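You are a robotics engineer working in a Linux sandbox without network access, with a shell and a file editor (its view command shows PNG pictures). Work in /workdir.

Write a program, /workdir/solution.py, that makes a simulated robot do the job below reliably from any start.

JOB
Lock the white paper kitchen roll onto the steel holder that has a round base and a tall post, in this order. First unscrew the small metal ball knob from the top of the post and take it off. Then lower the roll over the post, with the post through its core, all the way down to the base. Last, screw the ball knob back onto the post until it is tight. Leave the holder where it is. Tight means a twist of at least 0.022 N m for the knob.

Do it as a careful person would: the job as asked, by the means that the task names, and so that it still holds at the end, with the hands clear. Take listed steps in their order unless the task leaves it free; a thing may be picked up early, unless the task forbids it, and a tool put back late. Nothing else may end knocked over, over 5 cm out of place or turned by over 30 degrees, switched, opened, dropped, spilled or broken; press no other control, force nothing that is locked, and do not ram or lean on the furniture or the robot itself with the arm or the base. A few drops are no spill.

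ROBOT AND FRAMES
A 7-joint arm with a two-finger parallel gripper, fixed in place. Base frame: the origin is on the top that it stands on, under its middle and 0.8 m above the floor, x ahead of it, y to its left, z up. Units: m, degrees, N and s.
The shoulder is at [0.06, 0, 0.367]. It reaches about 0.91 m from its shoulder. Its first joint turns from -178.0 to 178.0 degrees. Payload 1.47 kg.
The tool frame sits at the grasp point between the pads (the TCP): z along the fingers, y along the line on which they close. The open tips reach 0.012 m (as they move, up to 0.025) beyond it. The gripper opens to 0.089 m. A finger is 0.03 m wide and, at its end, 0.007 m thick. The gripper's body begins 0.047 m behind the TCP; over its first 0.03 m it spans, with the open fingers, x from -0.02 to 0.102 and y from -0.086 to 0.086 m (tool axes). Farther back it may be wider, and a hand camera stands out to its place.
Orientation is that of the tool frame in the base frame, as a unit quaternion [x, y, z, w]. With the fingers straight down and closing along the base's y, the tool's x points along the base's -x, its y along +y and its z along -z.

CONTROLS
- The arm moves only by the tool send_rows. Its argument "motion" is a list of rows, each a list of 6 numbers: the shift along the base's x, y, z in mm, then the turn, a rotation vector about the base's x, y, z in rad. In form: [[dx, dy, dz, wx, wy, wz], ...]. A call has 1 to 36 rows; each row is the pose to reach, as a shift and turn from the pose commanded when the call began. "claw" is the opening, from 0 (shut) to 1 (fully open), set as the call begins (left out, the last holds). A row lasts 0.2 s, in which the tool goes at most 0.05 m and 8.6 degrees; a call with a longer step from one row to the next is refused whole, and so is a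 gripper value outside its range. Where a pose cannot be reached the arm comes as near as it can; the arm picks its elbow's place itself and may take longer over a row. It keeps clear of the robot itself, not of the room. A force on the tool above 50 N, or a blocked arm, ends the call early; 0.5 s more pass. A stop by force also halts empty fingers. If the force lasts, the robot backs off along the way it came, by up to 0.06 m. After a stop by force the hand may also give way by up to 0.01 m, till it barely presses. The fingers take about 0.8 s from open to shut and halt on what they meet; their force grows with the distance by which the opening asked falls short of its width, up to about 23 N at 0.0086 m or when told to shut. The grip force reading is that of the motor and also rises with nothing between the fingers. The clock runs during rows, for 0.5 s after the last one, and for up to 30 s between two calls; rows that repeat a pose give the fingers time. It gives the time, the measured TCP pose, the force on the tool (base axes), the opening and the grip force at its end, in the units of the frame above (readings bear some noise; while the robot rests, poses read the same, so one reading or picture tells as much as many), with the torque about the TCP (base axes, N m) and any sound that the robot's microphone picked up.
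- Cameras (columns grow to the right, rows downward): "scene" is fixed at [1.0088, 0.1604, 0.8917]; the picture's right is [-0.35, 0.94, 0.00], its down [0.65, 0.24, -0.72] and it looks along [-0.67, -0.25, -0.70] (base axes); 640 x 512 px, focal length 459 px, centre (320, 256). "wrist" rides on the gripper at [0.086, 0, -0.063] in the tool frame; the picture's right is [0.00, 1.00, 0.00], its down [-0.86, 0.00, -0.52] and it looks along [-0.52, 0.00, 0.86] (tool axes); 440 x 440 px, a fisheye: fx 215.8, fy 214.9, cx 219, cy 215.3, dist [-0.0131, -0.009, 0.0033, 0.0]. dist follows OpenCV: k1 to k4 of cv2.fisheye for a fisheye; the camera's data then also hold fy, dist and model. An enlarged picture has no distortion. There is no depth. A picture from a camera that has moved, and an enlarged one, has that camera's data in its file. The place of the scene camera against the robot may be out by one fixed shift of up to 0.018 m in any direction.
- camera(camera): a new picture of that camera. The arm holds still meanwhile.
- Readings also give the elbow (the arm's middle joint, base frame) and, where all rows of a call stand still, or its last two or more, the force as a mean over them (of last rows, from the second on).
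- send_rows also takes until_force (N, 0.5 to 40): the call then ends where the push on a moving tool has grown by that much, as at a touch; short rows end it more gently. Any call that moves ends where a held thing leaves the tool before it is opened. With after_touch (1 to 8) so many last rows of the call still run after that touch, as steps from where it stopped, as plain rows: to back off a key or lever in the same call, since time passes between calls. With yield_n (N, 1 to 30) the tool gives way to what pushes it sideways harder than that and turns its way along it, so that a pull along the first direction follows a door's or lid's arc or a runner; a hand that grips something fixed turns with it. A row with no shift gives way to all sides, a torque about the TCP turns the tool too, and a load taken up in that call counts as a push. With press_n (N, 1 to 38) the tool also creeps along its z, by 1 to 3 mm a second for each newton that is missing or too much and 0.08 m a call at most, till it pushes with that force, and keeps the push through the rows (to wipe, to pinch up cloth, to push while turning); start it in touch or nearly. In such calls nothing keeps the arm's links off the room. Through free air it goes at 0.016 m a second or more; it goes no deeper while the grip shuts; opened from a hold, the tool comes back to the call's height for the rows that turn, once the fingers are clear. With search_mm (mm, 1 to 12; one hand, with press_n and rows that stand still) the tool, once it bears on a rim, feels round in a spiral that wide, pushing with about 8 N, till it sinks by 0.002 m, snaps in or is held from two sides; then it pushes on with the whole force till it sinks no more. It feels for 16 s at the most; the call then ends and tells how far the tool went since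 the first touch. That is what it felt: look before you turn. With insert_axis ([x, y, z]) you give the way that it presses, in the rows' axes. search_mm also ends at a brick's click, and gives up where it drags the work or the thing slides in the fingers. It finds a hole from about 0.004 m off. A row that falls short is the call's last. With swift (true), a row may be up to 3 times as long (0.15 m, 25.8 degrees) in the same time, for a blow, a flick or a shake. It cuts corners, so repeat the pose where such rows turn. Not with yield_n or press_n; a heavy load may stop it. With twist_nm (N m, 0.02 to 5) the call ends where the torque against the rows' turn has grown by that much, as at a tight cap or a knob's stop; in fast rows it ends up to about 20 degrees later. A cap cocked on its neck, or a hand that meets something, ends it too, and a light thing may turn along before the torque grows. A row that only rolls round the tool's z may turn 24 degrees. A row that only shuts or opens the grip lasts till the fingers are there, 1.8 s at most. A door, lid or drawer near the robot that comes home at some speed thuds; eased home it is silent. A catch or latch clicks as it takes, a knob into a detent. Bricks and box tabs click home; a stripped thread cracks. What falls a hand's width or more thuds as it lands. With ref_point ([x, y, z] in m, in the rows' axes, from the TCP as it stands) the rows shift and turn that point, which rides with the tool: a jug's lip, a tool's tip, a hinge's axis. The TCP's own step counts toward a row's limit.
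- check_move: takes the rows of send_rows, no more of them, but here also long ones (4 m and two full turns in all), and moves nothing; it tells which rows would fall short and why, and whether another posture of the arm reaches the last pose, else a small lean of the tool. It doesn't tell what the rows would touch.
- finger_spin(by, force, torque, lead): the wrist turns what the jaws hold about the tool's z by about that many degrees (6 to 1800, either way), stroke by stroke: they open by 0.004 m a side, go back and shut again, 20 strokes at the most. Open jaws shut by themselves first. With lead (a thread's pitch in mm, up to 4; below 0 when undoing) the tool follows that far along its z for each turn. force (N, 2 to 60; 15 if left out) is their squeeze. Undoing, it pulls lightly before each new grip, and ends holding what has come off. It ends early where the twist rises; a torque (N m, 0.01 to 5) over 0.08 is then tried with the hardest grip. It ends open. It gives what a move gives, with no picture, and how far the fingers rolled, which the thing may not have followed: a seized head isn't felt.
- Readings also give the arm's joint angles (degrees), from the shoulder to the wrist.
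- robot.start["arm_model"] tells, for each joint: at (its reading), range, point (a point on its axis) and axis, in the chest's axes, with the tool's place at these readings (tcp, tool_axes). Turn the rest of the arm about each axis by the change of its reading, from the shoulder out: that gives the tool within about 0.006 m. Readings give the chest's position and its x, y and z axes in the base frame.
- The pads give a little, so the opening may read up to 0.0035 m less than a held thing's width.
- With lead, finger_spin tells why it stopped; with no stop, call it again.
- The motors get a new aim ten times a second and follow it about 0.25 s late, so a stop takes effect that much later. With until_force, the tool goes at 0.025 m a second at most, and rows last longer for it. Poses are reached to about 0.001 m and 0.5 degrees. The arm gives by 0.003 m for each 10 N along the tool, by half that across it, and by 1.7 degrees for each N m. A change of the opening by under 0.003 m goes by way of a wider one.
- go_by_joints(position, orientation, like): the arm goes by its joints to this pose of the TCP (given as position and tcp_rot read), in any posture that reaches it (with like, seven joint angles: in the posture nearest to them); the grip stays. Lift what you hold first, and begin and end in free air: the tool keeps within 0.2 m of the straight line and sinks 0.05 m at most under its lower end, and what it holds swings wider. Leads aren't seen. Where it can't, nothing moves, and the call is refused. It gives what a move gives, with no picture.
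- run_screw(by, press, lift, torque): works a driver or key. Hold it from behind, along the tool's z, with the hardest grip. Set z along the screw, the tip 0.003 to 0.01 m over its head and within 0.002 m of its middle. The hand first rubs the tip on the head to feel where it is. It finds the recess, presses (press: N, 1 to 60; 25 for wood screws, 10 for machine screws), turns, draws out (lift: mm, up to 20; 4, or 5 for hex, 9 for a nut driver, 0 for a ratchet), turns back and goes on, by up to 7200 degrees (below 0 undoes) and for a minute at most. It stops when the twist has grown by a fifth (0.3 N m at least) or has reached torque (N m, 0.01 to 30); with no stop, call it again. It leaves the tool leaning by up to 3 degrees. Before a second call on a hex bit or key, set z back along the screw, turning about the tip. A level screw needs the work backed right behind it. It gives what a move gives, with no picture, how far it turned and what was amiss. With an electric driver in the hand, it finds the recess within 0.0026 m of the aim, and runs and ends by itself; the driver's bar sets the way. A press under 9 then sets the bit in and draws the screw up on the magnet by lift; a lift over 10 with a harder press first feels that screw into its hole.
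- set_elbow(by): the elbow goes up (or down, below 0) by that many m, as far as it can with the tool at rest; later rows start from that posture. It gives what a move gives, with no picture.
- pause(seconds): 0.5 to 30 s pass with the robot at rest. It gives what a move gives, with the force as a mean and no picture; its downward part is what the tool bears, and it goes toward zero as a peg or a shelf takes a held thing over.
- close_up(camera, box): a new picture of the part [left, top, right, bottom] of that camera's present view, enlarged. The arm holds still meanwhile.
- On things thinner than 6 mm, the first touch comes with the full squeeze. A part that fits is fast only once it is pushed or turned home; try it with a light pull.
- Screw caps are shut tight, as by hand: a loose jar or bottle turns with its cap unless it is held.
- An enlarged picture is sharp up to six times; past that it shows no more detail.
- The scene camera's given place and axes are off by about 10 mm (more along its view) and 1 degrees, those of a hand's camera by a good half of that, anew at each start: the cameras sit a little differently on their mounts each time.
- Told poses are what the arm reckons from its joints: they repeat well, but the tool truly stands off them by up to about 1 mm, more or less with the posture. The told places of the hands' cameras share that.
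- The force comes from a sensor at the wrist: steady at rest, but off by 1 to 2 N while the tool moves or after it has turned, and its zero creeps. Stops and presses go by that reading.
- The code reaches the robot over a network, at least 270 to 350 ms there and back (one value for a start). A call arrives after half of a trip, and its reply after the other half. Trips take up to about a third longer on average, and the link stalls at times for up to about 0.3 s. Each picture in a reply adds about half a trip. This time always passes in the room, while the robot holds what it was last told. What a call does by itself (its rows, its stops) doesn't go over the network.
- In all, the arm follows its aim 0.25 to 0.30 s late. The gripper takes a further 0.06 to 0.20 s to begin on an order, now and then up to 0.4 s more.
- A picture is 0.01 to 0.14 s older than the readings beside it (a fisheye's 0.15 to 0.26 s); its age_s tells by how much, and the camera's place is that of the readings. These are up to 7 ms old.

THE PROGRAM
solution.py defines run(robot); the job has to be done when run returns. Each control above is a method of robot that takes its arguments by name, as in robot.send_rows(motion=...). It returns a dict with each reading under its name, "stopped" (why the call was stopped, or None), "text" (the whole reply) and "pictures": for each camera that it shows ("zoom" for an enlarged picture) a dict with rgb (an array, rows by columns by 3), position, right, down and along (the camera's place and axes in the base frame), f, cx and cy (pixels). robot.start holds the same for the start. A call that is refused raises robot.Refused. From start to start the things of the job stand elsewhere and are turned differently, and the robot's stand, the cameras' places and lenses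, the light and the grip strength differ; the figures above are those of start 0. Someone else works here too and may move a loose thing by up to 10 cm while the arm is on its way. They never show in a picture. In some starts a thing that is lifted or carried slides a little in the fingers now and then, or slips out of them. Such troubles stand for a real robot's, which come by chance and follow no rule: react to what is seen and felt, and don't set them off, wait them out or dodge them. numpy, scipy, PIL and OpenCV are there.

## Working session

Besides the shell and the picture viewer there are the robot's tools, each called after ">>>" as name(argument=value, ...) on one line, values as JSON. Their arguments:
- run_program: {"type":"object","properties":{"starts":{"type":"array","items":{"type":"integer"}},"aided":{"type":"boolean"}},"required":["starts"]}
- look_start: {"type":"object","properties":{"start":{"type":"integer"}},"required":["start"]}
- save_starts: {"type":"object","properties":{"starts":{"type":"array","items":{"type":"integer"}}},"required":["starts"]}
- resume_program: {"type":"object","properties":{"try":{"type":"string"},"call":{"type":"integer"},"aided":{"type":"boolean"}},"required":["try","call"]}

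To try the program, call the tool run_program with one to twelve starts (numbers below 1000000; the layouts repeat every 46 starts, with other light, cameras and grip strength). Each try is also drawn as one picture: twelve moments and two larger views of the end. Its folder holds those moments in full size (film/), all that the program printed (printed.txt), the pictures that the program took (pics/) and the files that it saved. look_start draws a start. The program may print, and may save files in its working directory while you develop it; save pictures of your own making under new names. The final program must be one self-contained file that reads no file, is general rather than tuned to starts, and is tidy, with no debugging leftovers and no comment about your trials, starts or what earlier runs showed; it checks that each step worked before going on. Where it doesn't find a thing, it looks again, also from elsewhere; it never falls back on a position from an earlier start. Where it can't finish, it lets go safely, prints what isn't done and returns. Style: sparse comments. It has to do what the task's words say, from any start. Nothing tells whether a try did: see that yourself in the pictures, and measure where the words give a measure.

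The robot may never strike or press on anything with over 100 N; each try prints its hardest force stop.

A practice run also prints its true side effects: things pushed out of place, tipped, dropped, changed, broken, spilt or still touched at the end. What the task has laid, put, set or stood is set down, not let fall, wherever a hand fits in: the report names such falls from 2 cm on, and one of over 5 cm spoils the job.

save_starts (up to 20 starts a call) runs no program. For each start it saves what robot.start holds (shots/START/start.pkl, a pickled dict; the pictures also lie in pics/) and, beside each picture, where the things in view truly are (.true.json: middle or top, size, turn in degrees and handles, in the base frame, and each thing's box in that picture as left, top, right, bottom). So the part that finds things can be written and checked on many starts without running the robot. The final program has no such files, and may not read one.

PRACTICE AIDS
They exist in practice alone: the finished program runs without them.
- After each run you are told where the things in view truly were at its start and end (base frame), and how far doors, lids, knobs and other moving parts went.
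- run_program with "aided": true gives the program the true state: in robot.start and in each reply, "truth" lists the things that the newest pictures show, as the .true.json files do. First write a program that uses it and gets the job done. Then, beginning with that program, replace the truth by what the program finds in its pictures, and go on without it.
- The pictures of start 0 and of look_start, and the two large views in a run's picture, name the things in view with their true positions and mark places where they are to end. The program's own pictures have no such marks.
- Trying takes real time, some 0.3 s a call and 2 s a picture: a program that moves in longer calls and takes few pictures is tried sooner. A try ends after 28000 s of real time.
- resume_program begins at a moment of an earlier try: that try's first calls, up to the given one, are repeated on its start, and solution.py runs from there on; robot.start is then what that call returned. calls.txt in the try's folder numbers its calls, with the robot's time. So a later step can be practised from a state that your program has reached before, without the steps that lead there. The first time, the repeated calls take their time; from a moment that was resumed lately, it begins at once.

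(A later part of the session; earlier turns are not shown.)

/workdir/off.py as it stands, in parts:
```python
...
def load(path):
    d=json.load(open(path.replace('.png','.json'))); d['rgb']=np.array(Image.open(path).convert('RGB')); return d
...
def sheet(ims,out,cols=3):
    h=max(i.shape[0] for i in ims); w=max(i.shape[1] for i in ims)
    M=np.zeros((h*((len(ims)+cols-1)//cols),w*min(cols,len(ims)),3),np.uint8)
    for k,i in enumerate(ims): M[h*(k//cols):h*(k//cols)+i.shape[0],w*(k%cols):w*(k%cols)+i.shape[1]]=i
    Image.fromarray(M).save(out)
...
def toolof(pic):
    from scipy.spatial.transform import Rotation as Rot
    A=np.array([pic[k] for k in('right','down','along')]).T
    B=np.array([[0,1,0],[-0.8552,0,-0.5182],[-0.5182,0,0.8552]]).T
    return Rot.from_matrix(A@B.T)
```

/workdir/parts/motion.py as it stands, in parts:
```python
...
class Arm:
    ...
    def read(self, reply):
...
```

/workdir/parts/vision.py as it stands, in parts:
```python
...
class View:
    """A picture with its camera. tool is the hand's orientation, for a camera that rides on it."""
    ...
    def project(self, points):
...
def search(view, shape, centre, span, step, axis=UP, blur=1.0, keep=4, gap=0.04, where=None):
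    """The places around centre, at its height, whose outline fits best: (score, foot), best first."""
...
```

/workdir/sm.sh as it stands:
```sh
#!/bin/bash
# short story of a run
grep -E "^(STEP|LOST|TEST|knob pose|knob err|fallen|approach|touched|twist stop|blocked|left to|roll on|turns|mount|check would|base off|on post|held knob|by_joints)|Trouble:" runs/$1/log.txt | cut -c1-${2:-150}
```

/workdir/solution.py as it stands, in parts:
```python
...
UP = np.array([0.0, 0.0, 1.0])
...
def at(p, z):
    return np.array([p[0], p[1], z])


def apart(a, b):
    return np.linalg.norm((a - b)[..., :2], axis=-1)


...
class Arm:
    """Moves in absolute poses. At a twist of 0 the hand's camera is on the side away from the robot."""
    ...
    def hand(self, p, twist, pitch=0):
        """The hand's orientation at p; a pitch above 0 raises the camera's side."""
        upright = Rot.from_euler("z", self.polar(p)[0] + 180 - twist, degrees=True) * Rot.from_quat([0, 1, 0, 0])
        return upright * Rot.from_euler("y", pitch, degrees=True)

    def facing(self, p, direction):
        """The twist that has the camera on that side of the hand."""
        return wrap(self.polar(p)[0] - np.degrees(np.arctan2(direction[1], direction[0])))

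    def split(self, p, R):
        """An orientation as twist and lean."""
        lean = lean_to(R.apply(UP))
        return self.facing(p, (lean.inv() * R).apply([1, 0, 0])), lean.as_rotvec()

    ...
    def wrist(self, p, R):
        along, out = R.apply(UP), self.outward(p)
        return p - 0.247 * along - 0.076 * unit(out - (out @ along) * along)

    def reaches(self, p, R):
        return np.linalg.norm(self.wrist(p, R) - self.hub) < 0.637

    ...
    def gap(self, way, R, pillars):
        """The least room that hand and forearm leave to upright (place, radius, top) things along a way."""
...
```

View /workdir/runs/025_start0/film.png

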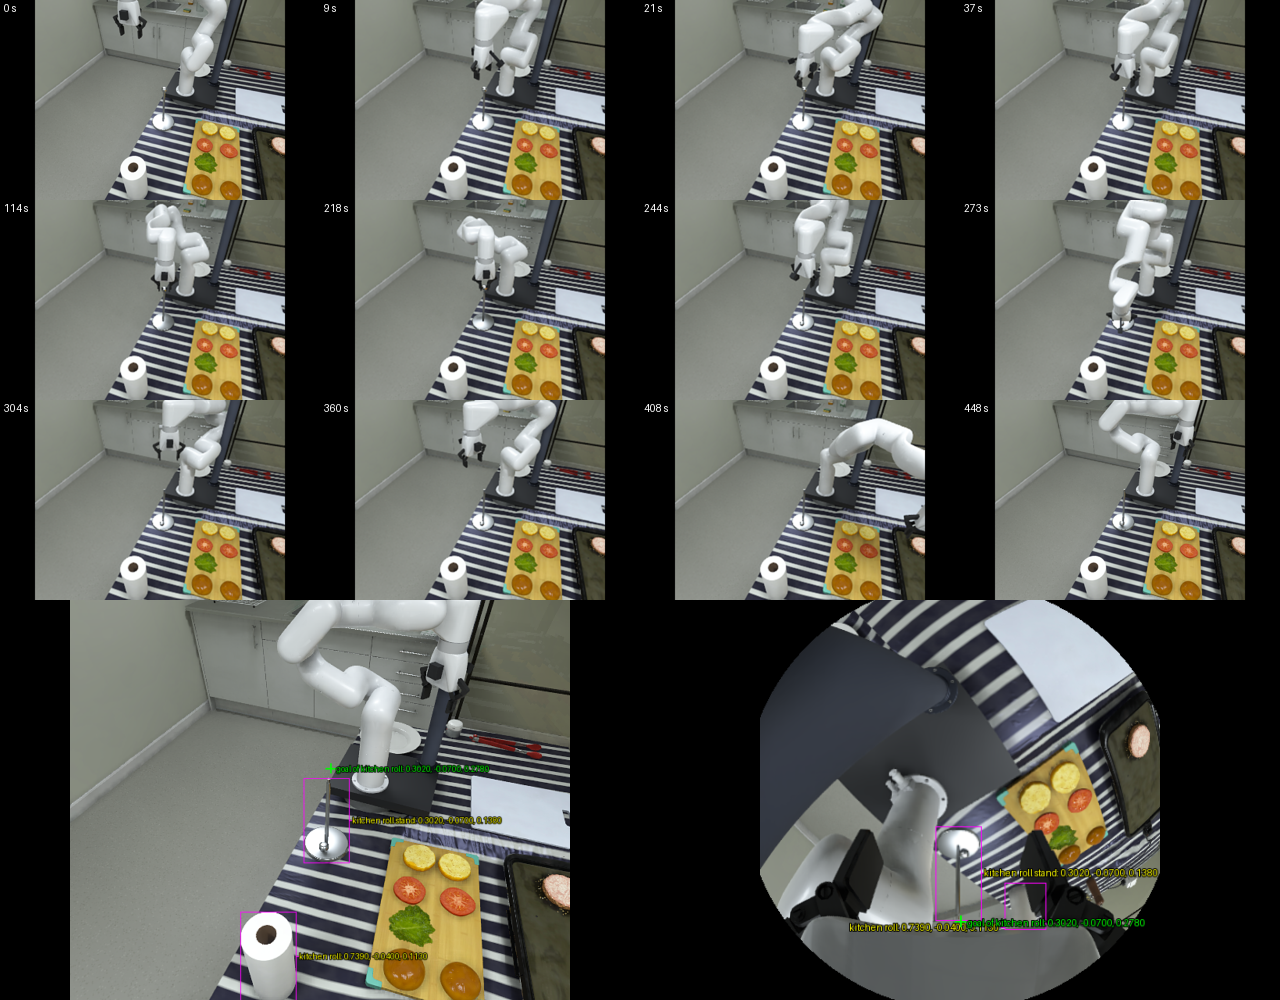

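```bash
cd /workdir && grep -A1 -E "^knob pose.*\[ ?0\.33" runs/025_start0/log.txt | cut -c1-150 | grep -v "^--"; grep -E "^steely.*\[ ?0\.33" runs/025_start0/log.txt | head -5; echo; grep -A28 "^approach 10" runs/025_start2/log.txt | cut -c1-290; grep -B2 -A3 LOST runs/025_start5/log.txt | cut -c1-330
```

```text
knob pose 0.69 0.64 [ 0.3306 -0.0672  0.0126] [-0.0017 -0.0013  1.    ] ([0.333, -0.068, 0.025], 0, -101.0)
steely [0.55 0.88 0.02] [ 0.3306 -0.0672  0.0126]
knob pose 0.66 0.74 [ 0.3316 -0.0684  0.024 ] [0.6639 0.7188 0.206 ] ([0.333, -0.068, 0.025], 0, -101.0)
steely [0.82 0.23 0.03] [ 0.3316 -0.0684  0.024 ]
knob pose 0.71 0.38 [ 0.048  -0.1516 -0.0424] [ 0.9922  0.0587 -0.11  ] ([0.333, -0.068, 0.025], 0, -101.0)
steely [0.05 0.   0.02] [ 0.048  -0.1516 -0.0424]
knob pose 0.73 0.6 [-0.013  -0.1492 -0.042 ] [-0.9767 -0.1018  0.1889] ([0.333, -0.068, 0.025], 0, -101.0)
steely [0.07 0.   0.02] [-0.013  -0.1492 -0.042 ]
knob pose 0.39 0.02 [ 0.3302 -0.1514  0.0229] [-0.006   0.995   0.0992] ([0.333, -0.068, 0.025], 0, -101.0)
steely [0.19 0.42 0.19] [ 0.3302 -0.1514  0.0229]
knob pose 0.42 0.21 [ 0.2593 -0.2252  0.0271] [-0.4825 -0.8759  0.001 ] ([0.333, -0.068, 0.025], 0, -101.0)
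steely [0.25 0.97 0.07] [ 0.2593 -0.2252  0.0271]
knob pose 0.75 0.63 [ 0.3338 -0.0677  0.0267] [ 0.002  -0.0031  1.    ] ([0.333, -0.068, 0.025], 0, -101.0)
steely [0.54 0.9  0.03] [ 0.3338 -0.0677  0.0267]
knob pose 0.75 0.69 [ 0.332  -0.068   0.0242] [0.01   0.0099 0.9999] ([0.333, -0.068, 0.025], 0, -101.0)
steely [0.82 0.22 0.03] [ 0.332  -0.068   0.0242]
knob pose 0.66 0.25 [ 0.3341 -0.0697  0.022 ] [0.0013 0.0002 1.    ] ([0.333, -0.068, 0.025], 0, -101.0)
steely [0.79 0.74 0.03] [ 0.3341 -0.0697  0.022 ]
knob pose 0.47 0.38 [ 0.3281 -0.0766 -0.024 ] [-0.6662 -0.7455 -0.0178] ([0.333, -0.068, 0.025], 0, -101.0)
steely [0.22 0.41 0.03] [ 0.3281 -0.0766 -0.024 ]
knob pose 0.76 0.57 [ 0.3359 -0.065   0.0178] [-0.0016 -0.0007  1.    ] ([0.333, -0.068, 0.025], 0, -101.0)
steely [0.75 0.25 0.03] [ 0.3359 -0.065   0.0178]
knob pose 0.5 0.15 [ 0.2735 -0.1754 -0.0022] [-0.324  -0.9456 -0.0284] ([0.333, -0.068, 0.025], 0, -101.0)
steely [0.1  0.79 0.02] [ 0.2735 -0.1754 -0.0022]
knob pose 0.73 0.6 [ 0.7808  0.2268 -0.0392] [0.9916 0.1295 0.0026] ([0.333, -0.068, 0.025], 0, -101.0)
steely [0.2  0.5  0.18] [ 0.7808  0.2268 -0.0392]
knob pose 0.66 0.52 [ 0.7752  0.2227 -0.0215] [ 0.9711  0.121  -0.2057] ([0.333, -0.068, 0.025], 0, -101.0)
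steely [0.09 0.   0.17] [ 0.7752  0.2227 -0.0215]
knob pose 0.63 0.37 [0.5703 0.4272 0.0668] [-0.9993 -0.0118 -0.036 ] ([0.333, -0.068, 0.025], 0, -101.0)
steely [0.2  0.83 0.19] [0.5703 0.4272 0.0668]
knob pose 0.33 0.08 [0.5713 0.4321 0.0045] [-0.9457  0.325  -0.0072] ([0.333, -0.068, 0.025], 0, -101.0)
steely [0.69 0.22 0.13] [0.5713 0.4321 0.0045]
knob pose 0.46 0.06 [ 0.408   0.4201 -0.0175] [-0.9971 -0.0555 -0.0512] ([0.333, -0.068, 0.025], 0, -101.0)
steely [0.17 0.99 0.2 ] [ 0.408   0.4201 -0.0175]
steely [0.52 0.91 0.02] [ 0.3326 -0.0662  0.0125]
steely [0.05 0.   0.17] [ 0.3363 -0.1453  0.0125]
steely [0.55 0.88 0.02] [ 0.3306 -0.0672  0.0126]
steely [0.82 0.23 0.03] [ 0.3316 -0.0684  0.024 ]
steely [0.18 1.   0.19] [ 0.3316 -0.1498  0.0125]

approach 10 0.0891 0.1174
    (np.float64(-26.72270259423405), array([ 0., -0.,  0.])) [0.556  0.1129 0.0586]
  . 308.0 [0.556, 0.113, 0.4001] J [12, 6, 1, 98, 0, 76, -27] F [-0.2, -0.5, 0.2] T 0.0 op 0.0888    
check every row is in reach
  . 309.8 [0.5557, 0.1128, 0.3997] J [12, 5, 1, 99, 0, 76, -26] F [0.0, -0.2, 0.3] T 0.0 op 0.0888    
  . 317.9 [0.5562, 0.1125, 0.2231] J [12, 14, 1, 117, 0, 49, -26] F [-0.2, 0.2, 0.2] T 0.01 op 0.0888    
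  . 323.6 [0.556, 0.1131, 0.1097] J [12, 28, 1, 120, -1, 33, -26] F [-0.1, -0.1, -0.1] T 0.0 op 0.0888    
  . 331.1 [0.5616, 0.1115, 0.0764] J [11, 33, 1, 118, 0, 28, -26] F [-1.3, -3.9, 4.5] T -0.15 op 0.0892 stopped in row 34: the force on the tool changed by as much    [('stand', [0.294, -0.013, 0.138], 0, -112.0), ('roll', [0.513, 0.074, 0.055], 87, 129.0), ('knob', [0.578, 0.056, 0.013], 
  . 334.8 [0.5621, 0.1137, 0.0747] J [11, 33, 2, 119, -1, 27, -26] F [-1.2, -4.7, 6.2] T -0.18 op 0.0892 stopped in row 14: the force on the tool changed by as much    [('stand', [0.294, -0.013, 0.138], 0, -112.0), ('roll', [0.514, 0.075, 0.054], 88, 129.0), ('knob', [0.579, 0.056, 0.013],
  . 338.5 [0.5625, 0.1146, 0.074] J [11, 33, 2, 119, -1, 26, -26] F [-1.9, -4.6, 5.2] T -0.1 op 0.0892 stopped in row 13: the force on the tool changed by as much    [('stand', [0.294, -0.013, 0.138], 0, -112.0), ('roll', [0.514, 0.075, 0.054], 88, 130.0), ('knob', [0.579, 0.055, 0.013], 0
  . 342.0 [0.5629, 0.117, 0.0717] J [11, 34, 2, 119, -1, 26, -26] F [-1.1, -1.6, 24.7] T -0.27 op 0.09    
Traceback (most recent call last):
  File "solution.py", line 1395, in run
    step()
    ~~~~^^
  File "solution.py", line 1352, in put_roll_on
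    self.stand_roll(place, axis)
    ~~~~~~~~~~~~~~~^^^^^^^^^^^^^
  File "solution.py", line 1333, in stand_roll
    arm.feel(way[1], R, step=0.0015, force=22)
    ~~~~~~~~^^^^^^^^^^^^^^^^^^^^^^^^^^^^^^^^^^
  File "solution.py", line 630, in feel
    return bool(self.line(p, R, step=step, spin=2.0, until_force=force))
                ~~~~~~~~~^^^^^^^^^^^^^^^^^^^^^^^^^^^^^^^^^^^^^^^^^^^^^^
  File "solution.py", line 557, in line
    return self.send([(self.p + t * (p - self.p), Rot.from_rotvec(t * turn) * self.R) for t in parts], **options)
           ~~~~~~~~~^^^^^^^^^^^^^^^^^^^^^^^^^^^^^^^^^^^^^^^^^^^^^^^^^^^^^^^^^^^^^^^^^^^^^^^^^^^^^^^^^^^^^^^^^^^^^
  File "solution.py", line 549, in send
    raise Trouble("the arm did not get where it was sent")
LOST [ 0.6079 -0.0038  0.    ]
  . 295.0 [0.6084, -0.0041, 0.5083] J [2, 18, -3, 64, 1, 98, -50] F [-0.72, 0.53, 0.5] T -0.01 op 0.0888    
  . 296.8 [0.6078, -0.0038, 0.3996] J [-18, 15, 20, 88, -5, 79, -87] F [-0.1, 0.3, 0.1] T 0.01 op 0.0888    
pick_out ROLL [0.24, 0.23, 0.22, 0.2] 0.26 [0.5624 0.0953 0.0094]
```

View /workdir/runs/025_start2/film.png

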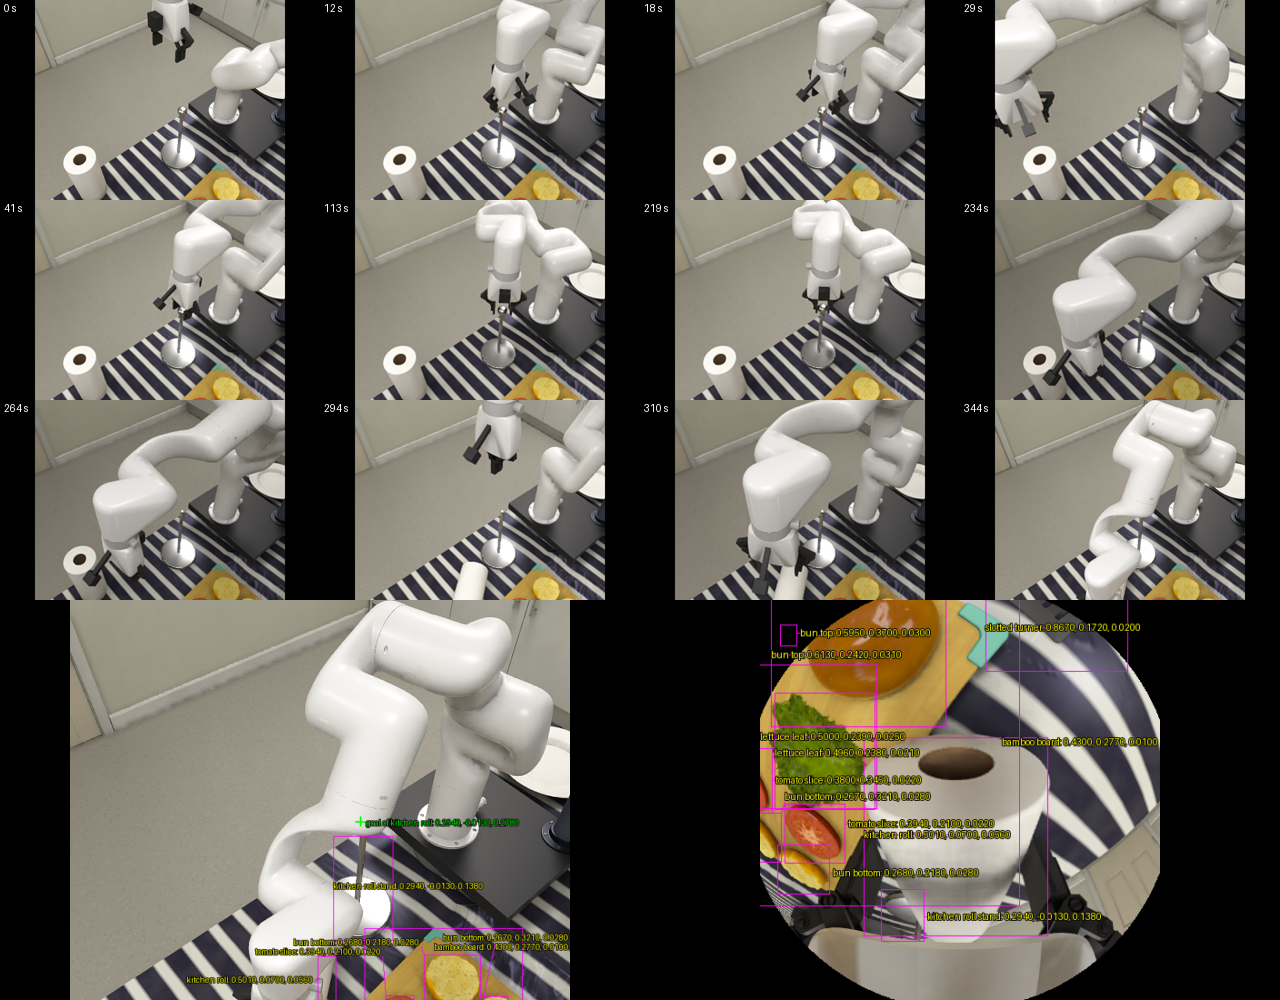

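View /workdir/runs/025_start5/film.png

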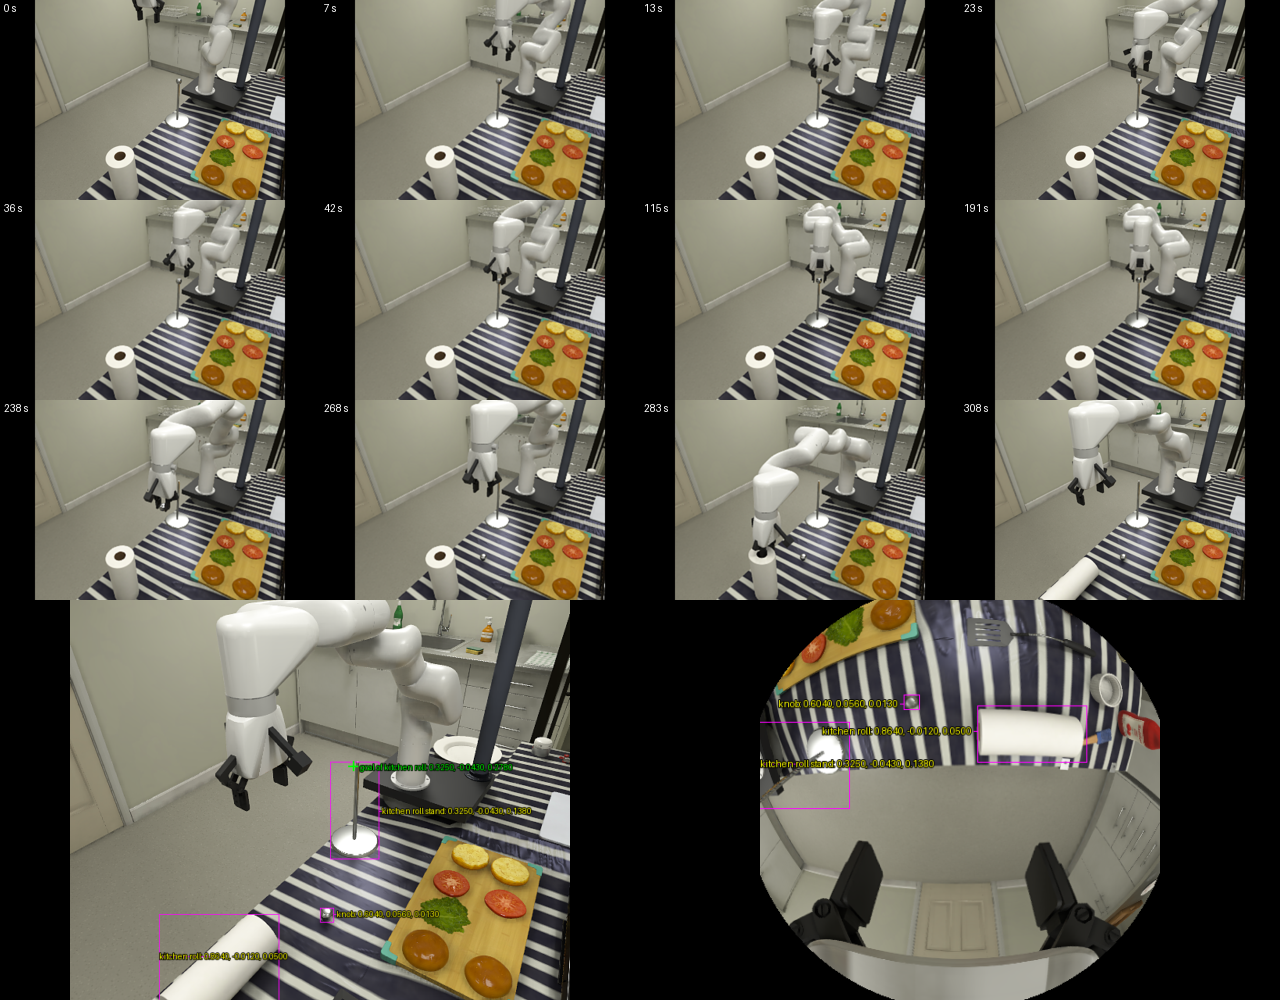

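```bash
cd /workdir && ls -t ex | head -20 | tr '\n' ' '; for r in 020 021 022 023; do echo "== $r"; diff <(sed -n '/^def run(robot)/,$p' runs/${r}_start4/solution.py | tail -n +2 | head -0) /dev/null; tail -n 45 runs/${r}_start4/solution.py | cut -c1-190 | head -60; tail -n 14 runs/${r}_start4/printed.txt | cut -c1-200; done 2>&1 | head -150
```

```text
lie.py tip.py drop.py base.py seat.py == 020
    else:
        print("Done: the roll is on the holder and the knob is tight.")
    try:
        job.let_go()
    except (Trouble, robot.Refused) as why:
        print(f"The hand could not be taken clear ({why}).")


def fake_arm(robot):
    arm = Arm.__new__(Arm); arm.robot = robot; arm.hub = np.array([0.06,0,0.367]); arm.holding=None; arm.read(robot.start); return arm
def T(*names): return [(k,t["centre"],t["tilt"],t["yaw"]) for k,t in TRUTH.items() if k in names]
def run(robot):
    import pickle
    note_start(robot)
    arm = fake_arm(robot); eyes = Eyes(arm); eyes.mount=np.array([-0.0059,0.0036,0.0071,-0.0111,-0.0012,-0.001]); data=[]
    def pitched(p,tw,pi): return arm.hand(p,tw)*Rot.from_euler("y",pi,degrees=True)
    def roll(tag):
        eyes.look(); t=TRUTH["roll"]; data.append((tag,eyes.view.pic,arm.R.as_quat(),t)); print(tag,t["centre"],t["tilt"],t["yaw"],arm.p,arm.opening,arm.force); return np.array(t["centre"]),
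    try:
        c,t=roll("start") if False else (np.array([0.426,0.015,0.11]),0)
        q=c-[0.085,0.01,0]; arm.travel(q,0); arm.jaws(0); arm.line(at(q,0.2),step=0.02)
        arm.line(at(q+[0.11,0.015,0],0.2),step=0.01); arm.line(at(arm.p,0.33),jaws=JAWS); c,t=roll("pushed")
        arm.travel(c,90); c,t=roll("above")
        if t["tilt"]<80 or c[2]<0: return
        yaw=(t["yaw"]-90+90)%180-90; a=np.array([np.cos(np.radians(yaw)),np.sin(np.radians(yaw)),0])
        tw=wrap(arm.polar(c)[0]-yaw); g=c-0.0*a; R=arm.hand(c,tw)
        arm.travel(c,tw); roll("aligned")
        arm.arc(at(g,0.3),R); arm.line(at(g,0.15),R); roll("low")
        print("touch",arm.feel(at(g,0.06),R,step=0.004,force=5),arm.p,arm.force)
        for z in (0.076,0.072,0.068,0.064,0.06,0.055,0.05):
            hit=arm.feel(at(g,z),R,step=0.002,force=25); arm.rest(); print(z,hit,arm.p,arm.force,arm.opening)
            if arm.force[2]>32: break
        arm.jaws(0); roll("shut")
        arm.line(arm.p+0.03*UP,step=0.005,hold=3); roll("lifted")
        if TRUTH["roll"]["centre"][2]<0.06: return
        arm.line(at(arm.p,0.2),step=0.01); roll("high")
        s=np.array([0.56,0.0,0.22])
        for pi in (0,40,80):
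            arm.arc(s,pitched(s,-90,pi),step=0.015,spin=3); roll(f"pitch {pi}"); print(arm.joints)
        print("touch",arm.feel(at(s,0.09),step=0.002,force=2.5)); roll("down"); print(arm.joints)
        arm.jaws(JAWS); roll("open")
        arm.line(arm.p-arm.R.apply([0,0,0.05]),step=0.005); roll("back")
        arm.line(at(arm.p,0.4)); roll("up")
    finally:
        pickle.dump(data,open("lie.pkl","wb"))
lifted [0.587, 0.042, 0.074] 90 -82.0 [0.5892 0.0387 0.0781] 0.081 [ 0.08  0.04 -1.53]
high [0.588, 0.042, 0.196] 90 -82.0 [0.5896 0.0386 0.2004] 0.081 [ 0.   0.3 -1.8]
pitch 0 [0.556, -0.002, 0.216] 90 0.0 [ 0.5598 -0.0003  0.2194] 0.081 [ 0.5  0.1 -1.5]
[-9.7, 13.5, 10.0, 119.1, -3.2, 47.5, -87.6]
pitch 40 [0.556, 0.001, 0.217] 50 -48.0 [ 0.5598 -0.0002  0.2206] 0.081 [-0.2 -0.7 -1.1]
[-29.4, 22.4, 15.6, 112.1, 37.2, 63.6, -126.8]
pitch 80 [0.557, 0.004, 0.217] 10 -60.0 [0.5604 0.0002 0.2195] 0.0818 [-0.3 -1.2 -0.8]
[-43.1, 45.0, 20.2, 99.4, 53.0, 89.0, -141.3]
touch True
down [0.556, 0.003, 0.119] 10 -60.0 [ 0.5599 -0.0001  0.1216] 0.0818 [ 0.2 -0.4  0. ]
[-41.1, 58.7, 18.4, 93.0, 50.2, 84.8, -146.9]
open [0.558, 0.003, 0.119] 10 -60.0 [ 0.5597 -0.0002  0.1216] 0.0892 [-0.06 -0.37  0.14]
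back [0.558, -0.047, 0.128] 10 -60.0 [ 0.5597 -0.05    0.1301] 0.0892 [ 0.3  0.2 -1.5]
up [0.558, -0.046, 0.397] 10 -60.0 [ 0.5599 -0.0491  0.3997] 0.0892 [ 0.1 -0.1 -1.9]
== 021
    for done, (step, _) in enumerate(steps):
        try:
            note("STEP", _)  #dev
            step()
        except (Trouble, robot.Refused) as why:
            note_trace()  #dev
            print(f"Not done: {'; '.join(name for _, name in steps[done:])} ({why}).")
            break
    else:
        print("Done: the roll is on the holder and the knob is tight.")
    try:
        job.let_go()
    except (Trouble, robot.Refused) as why:
        print(f"The hand could not be taken clear ({why}).")


def fake_arm(robot):
    arm = Arm.__new__(Arm); arm.robot = robot; arm.hub = np.array([0.06,0,0.367]); arm.holding=None; arm.read(robot.start); return arm
def run(robot):
    import pickle
    note_start(robot)
    arm = fake_arm(robot); eyes = Eyes(arm); data=[]
    def pitched(p,tw,pi): return arm.hand(p,tw)*Rot.from_euler("y",pi,degrees=True)
    def roll(tag):
        eyes.look(); t=TRUTH["roll"]; data.append((tag,eyes.view.pic,arm.R.as_quat(),t)); print(tag,t["centre"],t["tilt"],t["yaw"],arm.p,arm.opening,arm.force); return np.array(t["centre"]),
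    try:
        c,t=roll("start")
        yaw=(t["yaw"]-90+90)%180-90; a=np.array([np.cos(np.radians(yaw)),np.sin(np.radians(yaw)),0])
        tw=wrap(arm.polar(c)[0]-yaw); g=c+0.058*a; R=arm.hand(c,tw)
        arm.travel(g,tw); arm.arc(at(g,0.3),R); arm.line(at(g,0.12),R); roll("low")
        print(arm.feel(at(g,0.058),R,step=0.003,force=25)); arm.rest(); print(arm.p,arm.force)
        arm.jaws(0); roll("shut")
        arm.line(at(arm.p,0.25),step=0.01); roll("high")
        s=np.array([0.56,0.0,0.25])
        arm.arc(s,pitched(s,-90,0),step=0.015,spin=4)
        arm.line(s,pitched(s,-90,82),spin=3); roll("pitched")
        print("touch",arm.feel(at(s,0.15),step=0.002,force=2.5)); roll("down")
        arm.jaws(JAWS); roll("open")
        back=-unit(arm.R.apply(UP)*[1,1,0])
        for _ in range(3):
            arm.line(arm.p-0.023*UP+0.007*back,step=0.003,hold=2); roll("slide"); print(arm.joints)
        arm.line(arm.p+0.04*back,step=0.003); roll("back")
        arm.line(at(arm.p,0.4)); roll("up")
    finally:
        pickle.dump(data,open("lie.pkl","wb"))
shut [0.588, 0.039, 0.05] 90 -82.0 [0.6481 0.0469 0.0626] 0.0821 [ 0.19 -0.27  7.21]
high [0.586, 0.039, 0.233] 90 -82.0 [0.6459 0.047  0.2456] 0.0818 [ 0.1  0.2 -1.7]
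pitched [0.559, 0.004, 0.187] 8 -60.0 [ 0.5601 -0.0008  0.2496] 0.0818 [ 0.  -1.4 -0.8]
touch True
down [0.559, 0.005, 0.118] 8 -59.0 [0.5599 0.0005 0.1807] 0.0818 [-0.1 -0.3 -0.1]
open [0.559, -0.001, 0.117] 5 -60.0 [0.5599 0.0004 0.1808] 0.0892 [-0.13 -0.54  0.35]
slide [0.561, -0.001, 0.113] 0 -60.0 [ 0.5615 -0.0075  0.1619] 0.0892 [ 0.1  -2.39 10.32]
[-39.8, 54.6, 15.4, 93.2, 53.4, 90.7, -145.8]
slide [0.561, -0.002, 0.113] 0 -60.0 [ 0.561  -0.0117  0.1374] 0.0892 [0.6  1.08 7.04]
[-39.7, 58.4, 15.0, 90.6, 52.4, 90.4, -146.9]
slide [0.561, -0.005, 0.113] 0 -60.0 [ 0.5611 -0.019   0.1145] 0.0892 [0.33 0.72 6.89]
[-39.7, 62.4, 14.5, 87.3, 51.3, 90.6, -147.6]
back [0.56, -0.046, 0.113] 0 -60.0 [ 0.5601 -0.0609  0.1121] 0.0892 [0.3 0.  1.5]
up [0.56, -0.046, 0.4] 0 -60.0 [ 0.5598 -0.0606  0.399 ] 0.0892 [-0.1 -0.5 -1.5]
== 022
        try:
            note("STEP", _)  #dev
            step()
        except (Trouble, robot.Refused) as why:
            note_trace()  #dev
            print(f"Not done: {'; '.join(name for _, name in steps[done:])} ({why}).")
            break
    else:
        print("Done: the roll is on the holder and the knob is tight.")
    try:
        job.let_go()
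    except (Trouble, robot.Refused) as why:
        print(f"The hand could not be taken clear ({why}).")


def fake_arm(robot):
    arm = Arm.__new__(Arm); arm.robot = robot; arm.hub = np.array([0.06,0,0.367]); arm.holding=None; arm.read(robot.start); return arm
def run(robot):
    import pickle
    note_start(robot)
    arm = fake_arm(robot); eyes = Eyes(arm); data=[]
    def pitched(p,tw,pi): return arm.hand(p,tw)*Rot.from_euler("y",pi,degrees=True)
    def roll(tag):
        eyes.look(); t=TRUTH["roll"]; data.append((tag,eyes.view.pic,arm.R.as_quat(),t)); print(tag,t["centre"],t["tilt"],t["yaw"],arm.p,arm.opening,arm.force); return np.array(t["centre"]),
    try:
        c,t=roll("start")
        yaw=(t["yaw"]-90+90)%180-90; a=np.array([np.cos(np.radians(yaw)),np.sin(np.radians(yaw)),0])
        tw=wrap(arm.polar(c)[0]-yaw); g=c+0.068*a; R=arm.hand(c,tw)
        arm.travel(g,tw); arm.arc(at(g,0.3),R); arm.line(at(g,0.12),R); roll("low")
```

```bash
cd /workdir && cat > t27.py <<'E'
from solution import *
import json,glob
arm=Arm.__new__(Arm); arm.hub=np.array([0.06,0,0.367])
L=[]
for d in sorted(glob.glob('shots/*')):
    T={}
    for f in glob.glob(d+'/pics/*.true.json'):
        j=json.load(open(f)); j=j if isinstance(j,list) else j.get('things',j)
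        for t in j: T[t['name'].split()[-1]]=np.array(t['centre'])
    if 'stand' in T and 'roll' in T: L.append((at(T['stand'],0),at(T['roll'],0)))
print(len(L)); rng=np.random.default_rng(0)
def plans(mid,ax,post,yaws,rolls,pitches):
    n=0
    for out in (ax,-ax):
        end=mid+0.1125*out
        for yaw in yaws:
          for ro in rolls:
            for pitch in pitches:
                d=Rot.from_euler('z',yaw,degrees=True).apply(-out)
                R=Rot.from_rotvec(out*np.radians(ro))*arm.hand(end,arm.facing(end,d),pitch)
                for s in (1,-1):
                    p=end+R.apply([0,s*0.036,0]); way=[p-R.apply([0,0,0.05]),p]
                    w=arm.wrist(p,R); w0=p-0.3*R.apply(UP)
                    if all(arm.reaches(q,R) for q in way) and apart(w0,arm.hub)>0.17 and w0[2]>0.14 and arm.gap(way,R,[(post,0.006,0.275)])>0.003: return True
    return False
res=[]
for k in range(400):
    post,roll=L[k%len(L)]; a=rng.uniform(0,2*np.pi); ax=np.array([np.cos(a),np.sin(a),0])
    mid=roll+(post-roll)*rng.uniform(0,0.9)+ax*rng.uniform(0.05,0.25)+np.cross(UP,ax)*rng.normal(0,0.04)+0.049*UP
    t=np.clip((post-mid)@ax,-0.11,0.11)
    if apart(mid+t*ax,post)<0.06 or apart(mid,arm.hub)<0.2: continue
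    res.append([plans(mid,ax,post,*o) for o in (((0,),(0,),(62,)),((0,-25,25),(0,),(62,)),((0,-25,25),(0,-30,30),(62,55)),((0,-20,20,-40,40),(0,),(62,)))]+[apart(mid,arm.hub)])
res=np.array(res); print(len(res),res[:,:4].mean(0)); print(np.sort(np.round(res[res[:,1]==0,4],2)))
E
python3 t27.py
```

```text
35
332 [0.7861 0.9729 0.9819 0.991 ]
[0.4  0.4  0.41 0.46 0.49 0.64 0.7  0.87 0.9 ]
```

```bash
cd /workdir && cat > t28.py <<'E'
from off import *
def note(*a): pass
exec(open('parts/vision.py').read()+open('parts/things.py').read())
import re
d='runs/025_start0'; mount=np.array([float(x) for x in re.search(r'^mount \[([^\]]*)\]',open(d+'/log.txt').read(),re.M).group(1).split()])
c=np.array([0.333,-0.068,0.025]); ims=[]
for f in sorted(glob.glob(d+'/pics/*.png')):
    if 'wrist' in f: w=f
    if 'zoom' not in f or int(f.split('/')[-1][:3])<50: continue
    v=View(load(f),toolof(load(w)),mount); u=v.project(c)/440
    if np.abs(u-0.5).max()<0.1 and v.pic['f']/np.linalg.norm(c-v.eye)>2000: print(f); ims.append(cv2.resize(v.rgb,(300,300)))
sheet(ims,'a.png',5)
E
python3 t28.py; for s in 1 3 8; do echo == $s; ./sm.sh 025_start$s 140 | grep -vE "^(approach|mount|twist|by_j|on post|turns)" | head -42; done
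```

```text
runs/025_start0/pics/058_zoom.png
runs/025_start0/pics/067_zoom.png
runs/025_start0/pics/101_zoom.png
runs/025_start0/pics/111_zoom.png
runs/025_start0/pics/117_zoom.png
runs/025_start0/pics/123_zoom.png
== 1
STEP finding the holder and the roll
STEP taking the knob off
STEP lowering the roll over the post
base off [ 0.0005 -0.0006  0.    ]
left to fall 0.0156
left to fall 0.0153
left to fall 0.0155
roll on? 0.7282 [-0.0116 -0.      0.0146]
STEP screwing the knob back on tight
knob pose 0.69 0.42 [0.3132 0.1197 0.0139] [ 0.43   -0.895  -0.1183] ([0.312, 0.121, 0.013], 0, 71.0)
knob pose 0.5 0.11 [ 0.3708  0.2519 -0.0001] [-0.7298 -0.6836 -0.0115] ([0.312, 0.121, 0.013], 0, 71.0)
knob pose 0.67 0.42 [ 0.2298  0.1647 -0.0061] [0.9975 0.0666 0.0235] ([0.312, 0.121, 0.013], 0, 71.0)
knob pose 0.53 0.36 [ 0.3707  0.2685 -0.0139] [ 0.989  -0.1176  0.09  ] ([0.312, 0.121, 0.013], 0, 71.0)
knob pose 0.69 0.7 [0.3119 0.1212 0.0123] [ 0.0036 -0.0086  1.    ] ([0.312, 0.121, 0.013], 0, 71.0)
knob err [-0.      0.0001 -0.0005]
knob pose 0.71 0.8 [0.3119 0.1207 0.0129] [ 0.0072 -0.003   1.    ] ([0.312, 0.121, 0.013], 0, 71.0)
knob err [-0.0003 -0.0004 -0.0005]
TEST DROP
LOST [ 0.4112 -0.0042  0.    ]
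knob pose 0.66 0.36 [ 0.4433 -0.0835  0.0478] [0.9528 0.3035 0.0027] ([0.282, 0.245, 0.034], 168, -65.0)
knob pose 0.34 0.02 [0.4645 0.0185 0.0259] [-0.8734 -0.471   0.1237] ([0.282, 0.245, 0.034], 168, -65.0)
knob pose 0.62 0.29 [ 0.2815  0.244  -0.039 ] [-0.9918 -0.018  -0.1261] ([0.282, 0.245, 0.034], 168, -65.0)
knob pose 0.49 0.23 [ 0.3991 -0.113   0.0403] [0.0124 0.9986 0.0514] ([0.282, 0.245, 0.034], 168, -65.0)
knob pose 0.47 0.23 [ 0.4488 -0.1133  0.0484] [-0.9536 -0.0634 -0.2943] ([0.282, 0.245, 0.034], 168, -65.0)
knob pose 0.48 0.08 [ 0.3984 -0.0826  0.0593] [-0.0036 -0.0005  1.    ] ([0.282, 0.245, 0.034], 168, -65.0)
knob pose 0.45 0.14 [0.7946 0.2983 0.0233] [ 0.6147 -0.783  -0.0951] ([0.282, 0.245, 0.034], 168, -65.0)
knob pose 0.68 0.44 [ 0.7268  0.2791 -0.0378] [-0.9959 -0.0888 -0.0143] ([0.282, 0.245, 0.034], 168, -65.0)
knob pose 0.4 0.0 [ 0.8385  0.2426 -0.0169] [-0.8548 -0.5103 -0.0938] ([0.282, 0.245, 0.034], 168, -65.0)
knob pose 0.49 0.12 [ 0.7423  0.3701 -0.0356] [-0.9993 -0.0273  0.0253] ([0.282, 0.245, 0.034], 168, -65.0)
knob pose 0.36 0.06 [0.7384 0.2723 0.0241] [-0.1761 -0.9843  0.007 ] ([0.282, 0.245, 0.034], 168, -65.0)
knob pose 0.52 0.09 [0.5107 0.485  0.0276] [-0.9994 -0.0011 -0.0339] ([0.282, 0.245, 0.034], 168, -65.0)
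knob pose 0.76 0.74 [0.2828 0.2432 0.0263] [-0.0061  0.0034  1.    ] ([0.282, 0.245, 0.034], 168, -65.0)
knob pose 0.79 0.83 [0.2815 0.2447 0.0341] [ 0.1779 -0.0061 -0.984 ] ([0.282, 0.245, 0.034], 168, -65.0)
knob err [-0.0005 -0.0003  0.0001]
knob pose 0.83 0.82 [0.2812 0.2445 0.034 ] [ 0.1912  0.0099 -0.9815] ([0.282, 0.245, 0.034], 168, -65.0)
knob err [-0.0008 -0.0005 -0.    ]
knob pose 0.76 0.54 [0.5113 0.1281 0.0129] [ 0.6717 -0.7408 -0.0009] ([0.512, 0.129, 0.016], 90, -135.0)
knob pose 0.57 0.21 [0.6081 0.1917 0.0658] [-0.9872 -0.1583  0.0209] ([0.512, 0.129, 0.016], 90, -135.0)
knob pose 0.81 0.84 [0.5114 0.1296 0.016 ] [ 0.7025 -0.7116  0.0125] ([0.512, 0.129, 0.016], 90, -135.0)
knob err [-0.0006  0.0006  0.    ]
knob pose 0.86 0.57 [ 0.5098  0.1226 -0.0004] [-0.0041  0.0009  1.    ] ([0.511, 0.125, 0.013], 0, -118.0)
knob pose 0.82 0.88 [0.5101 0.1248 0.012 ] [0.0246 0.0203 0.9995] ([0.511, 0.125, 0.013], 0, -118.0)
== 3
STEP finding the holder and the roll
STEP taking the knob off
STEP lowering the roll over the post
base off [ 0.0009 -0.0012  0.    ]
left to fall 0.0181
left to fall 0.0188
left to fall 0.0161
roll on? 0.6193 [-0.0083  0.0004  0.0144]
STEP screwing the knob back on tight
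knob pose 0.89 0.74 [0.307  0.1183 0.0083] [-0.0009  0.0064  1.    ] ([0.306, 0.119, 0.013], 0, -136.0)
knob pose 0.52 0.21 [0.3917 0.2331 0.0615] [ 0.7522 -0.6569  0.0527] ([0.306, 0.119, 0.013], 0, -136.0)
knob pose 0.63 0.2 [ 0.2853  0.1629 -0.0391] [ 0.9994 -0.0332 -0.0115] ([0.306, 0.119, 0.013], 0, -136.0)
knob pose 0.59 0.33 [ 0.2929  0.1103 -0.0072] [ 0.6642  0.7435 -0.0779] ([0.306, 0.119, 0.013], 0, -136.0)
knob pose 0.4 0.07 [0.2574 0.1667 0.0601] [-0.0803  0.9967  0.007 ] ([0.306, 0.119, 0.013], 0, -136.0)
knob pose 0.52 0.07 [0.1126 0.2382 0.0644] [ 0.9984  0.0546 -0.0175] ([0.306, 0.119, 0.013], 0, -136.0)
knob pose 0.78 0.4 [ 0.3048  0.1155 -0.0009] [-0.0011  0.0017  1.    ] ([0.306, 0.119, 0.013], 0, -136.0)
knob pose 0.63 0.44 [0.2985 0.1152 0.007 ] [0.9075 0.4173 0.0491] ([0.306, 0.119, 0.013], 0, -136.0)
knob err [-0.0075 -0.0038 -0.006 ]
knob pose 0.76 0.91 [0.3059 0.1188 0.0125] [0.0101 0.0047 0.9999] ([0.306, 0.119, 0.013], 0, -136.0)
knob err [-0.0001 -0.0002 -0.0005]
knob pose 0.6 0.44 [0.2994 0.1154 0.0081] [0.8889 0.457  0.0303] ([0.306, 0.119, 0.013], 0, -136.0)
knob err [-0.0066 -0.0036 -0.0049]
knob pose 0.75 0.81 [0.3062 0.1188 0.0127] [0.0107 0.0017 0.9999] ([0.306, 0.119, 0.013], 0, -136.0)
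knob err [ 0.     -0.0003 -0.0005]
knob pose 0.61 0.3 [0.2968 0.1144 0.0035] [0.9155 0.4019 0.0192] ([0.306, 0.119, 0.013], 0, -136.0)
knob pose 0.47 0.09 [0.7371 0.2601 0.0631] [ 0.9996  0.0182 -0.023 ] ([0.306, 0.119, 0.013], 0, -136.0)
knob pose 0.54 0.38 [0.8459 0.2049 0.0433] [-0.3401  0.9404 -0.0058] ([0.306, 0.119, 0.013], 0, -136.0)
knob pose 0.68 0.44 [ 0.5766  0.1674 -0.0378] [-0.9702 -0.0748  0.2305] ([0.306, 0.119, 0.013], 0, -136.0)
knob pose 0.64 0.3 [0.5606 0.4956 0.0654] [0.9992 0.0098 0.0389] ([0.306, 0.119, 0.013], 0, -136.0)
knob pose 0.64 0.25 [0.56   0.5225 0.0667] [0.9993 0.0261 0.0271] ([0.306, 0.119, 0.013], 0, -136.0)
knob pose 0.41 0.1 [0.2301 0.5389 0.0497] [-0.0009  0.0009  1.    ] ([0.306, 0.119, 0.013], 0, -136.0)
knob pose 0.35 0.02 [0.0779 0.3874 0.0602] [ 0.05   -0.9974 -0.0525] ([0.306, 0.119, 0.013], 0, -136.0)
knob pose 0.46 0.02 [ 0.7567 -0.1135  0.0164] [-0.0048  0.9994  0.0334] ([0.306, 0.119, 0.013], 0, -136.0)
knob pose 0.79 0.43 [ 0.3023  0.1219 -0.0069] [ 0.0028 -0.0121  0.9999] ([0.306, 0.119, 0.013], 0, -136.0)
knob pose 0.61 0.19 [ 0.2713  0.1712 -0.0391] [-0.9688 -0.2396  0.0637] ([0.306, 0.119, 0.013], 0, -136.0)
knob pose 0.63 0.44 [0.2984 0.115  0.0076] [0.8887 0.4568 0.039 ] ([0.306, 0.119, 0.013], 0, -136.0)
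knob err [-0.0076 -0.004  -0.0054]
knob pose 0.74 0.83 [0.306  0.1188 0.0121] [0.0156 0.008  0.9998] ([0.306, 0.119, 0.013], 0, -136.0)
knob err [ 0.0004 -0.     -0.0005]
knob pose 0.61 0.43 [0.2984 0.1153 0.0072] [0.8929 0.4501 0.0147] ([0.306, 0.119, 0.013], 0, -136.0)
knob err [-0.0076 -0.0037 -0.0058]
knob pose 0.74 0.81 [0.3059 0.1188 0.0123] [0.0094 0.0048 0.9999] ([0.306, 0.119, 0.013], 0, -136.0)
== 8
STEP finding the holder and the roll
STEP taking the knob off
STEP lowering the roll over the post
base off [-0.     -0.0008  0.    ]
left to fall 0.0163
left to fall 0.0164
left to fall 0.0165
roll on? 0.6647 [-0.0081 -0.0003  0.0152]
STEP screwing the knob back on tight
knob pose 0.9 0.56 [0.312  0.1358 0.0085] [0.0162 0.0086 0.9998] ([0.312, 0.136, 0.013], 0, 100.0)
knob pose 0.51 0.19 [0.3925 0.2339 0.0628] [ 0.7453 -0.6648  0.0501] ([0.312, 0.136, 0.013], 0, 100.0)
knob pose 0.62 0.29 [ 0.2799  0.1619 -0.0023] [ 0.9991  0.0365 -0.0218] ([0.312, 0.136, 0.013], 0, 100.0)
knob pose 0.78 0.86 [0.3116 0.1361 0.0124] [0.0136 0.0137 0.9998] ([0.312, 0.136, 0.013], 0, 100.0)
knob err [-0.0003  0.0002 -0.0005]
LOST [0.3131 0.1373 0.    ]
knob pose 0.91 0.67 [0.3104 0.1351 0.0107] [0.0064 0.0095 0.9999] ([0.31, 0.135, 0.013], 0, 130.0)
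knob pose 0.49 0.14 [0.3945 0.2364 0.0586] [-0.7484  0.66    0.0663] ([0.31, 0.135, 0.013], 0, 130.0)
knob pose 0.65 0.33 [ 0.282   0.1618 -0.0288] [ 0.9997  0.0116 -0.0213] ([0.31, 0.135, 0.013], 0, 130.0)
knob pose 0.77 0.92 [0.3104 0.1357 0.0123] [0.0076 0.0091 0.9999] ([0.31, 0.135, 0.013], 0, 130.0)
knob err [ 0.0005  0.0007 -0.0005]
held knob [-0.0009 -0.0001  0.0266] true (array([-0.0005, -0.0005,  0.0273]), 0)
touched at 0.2702
```

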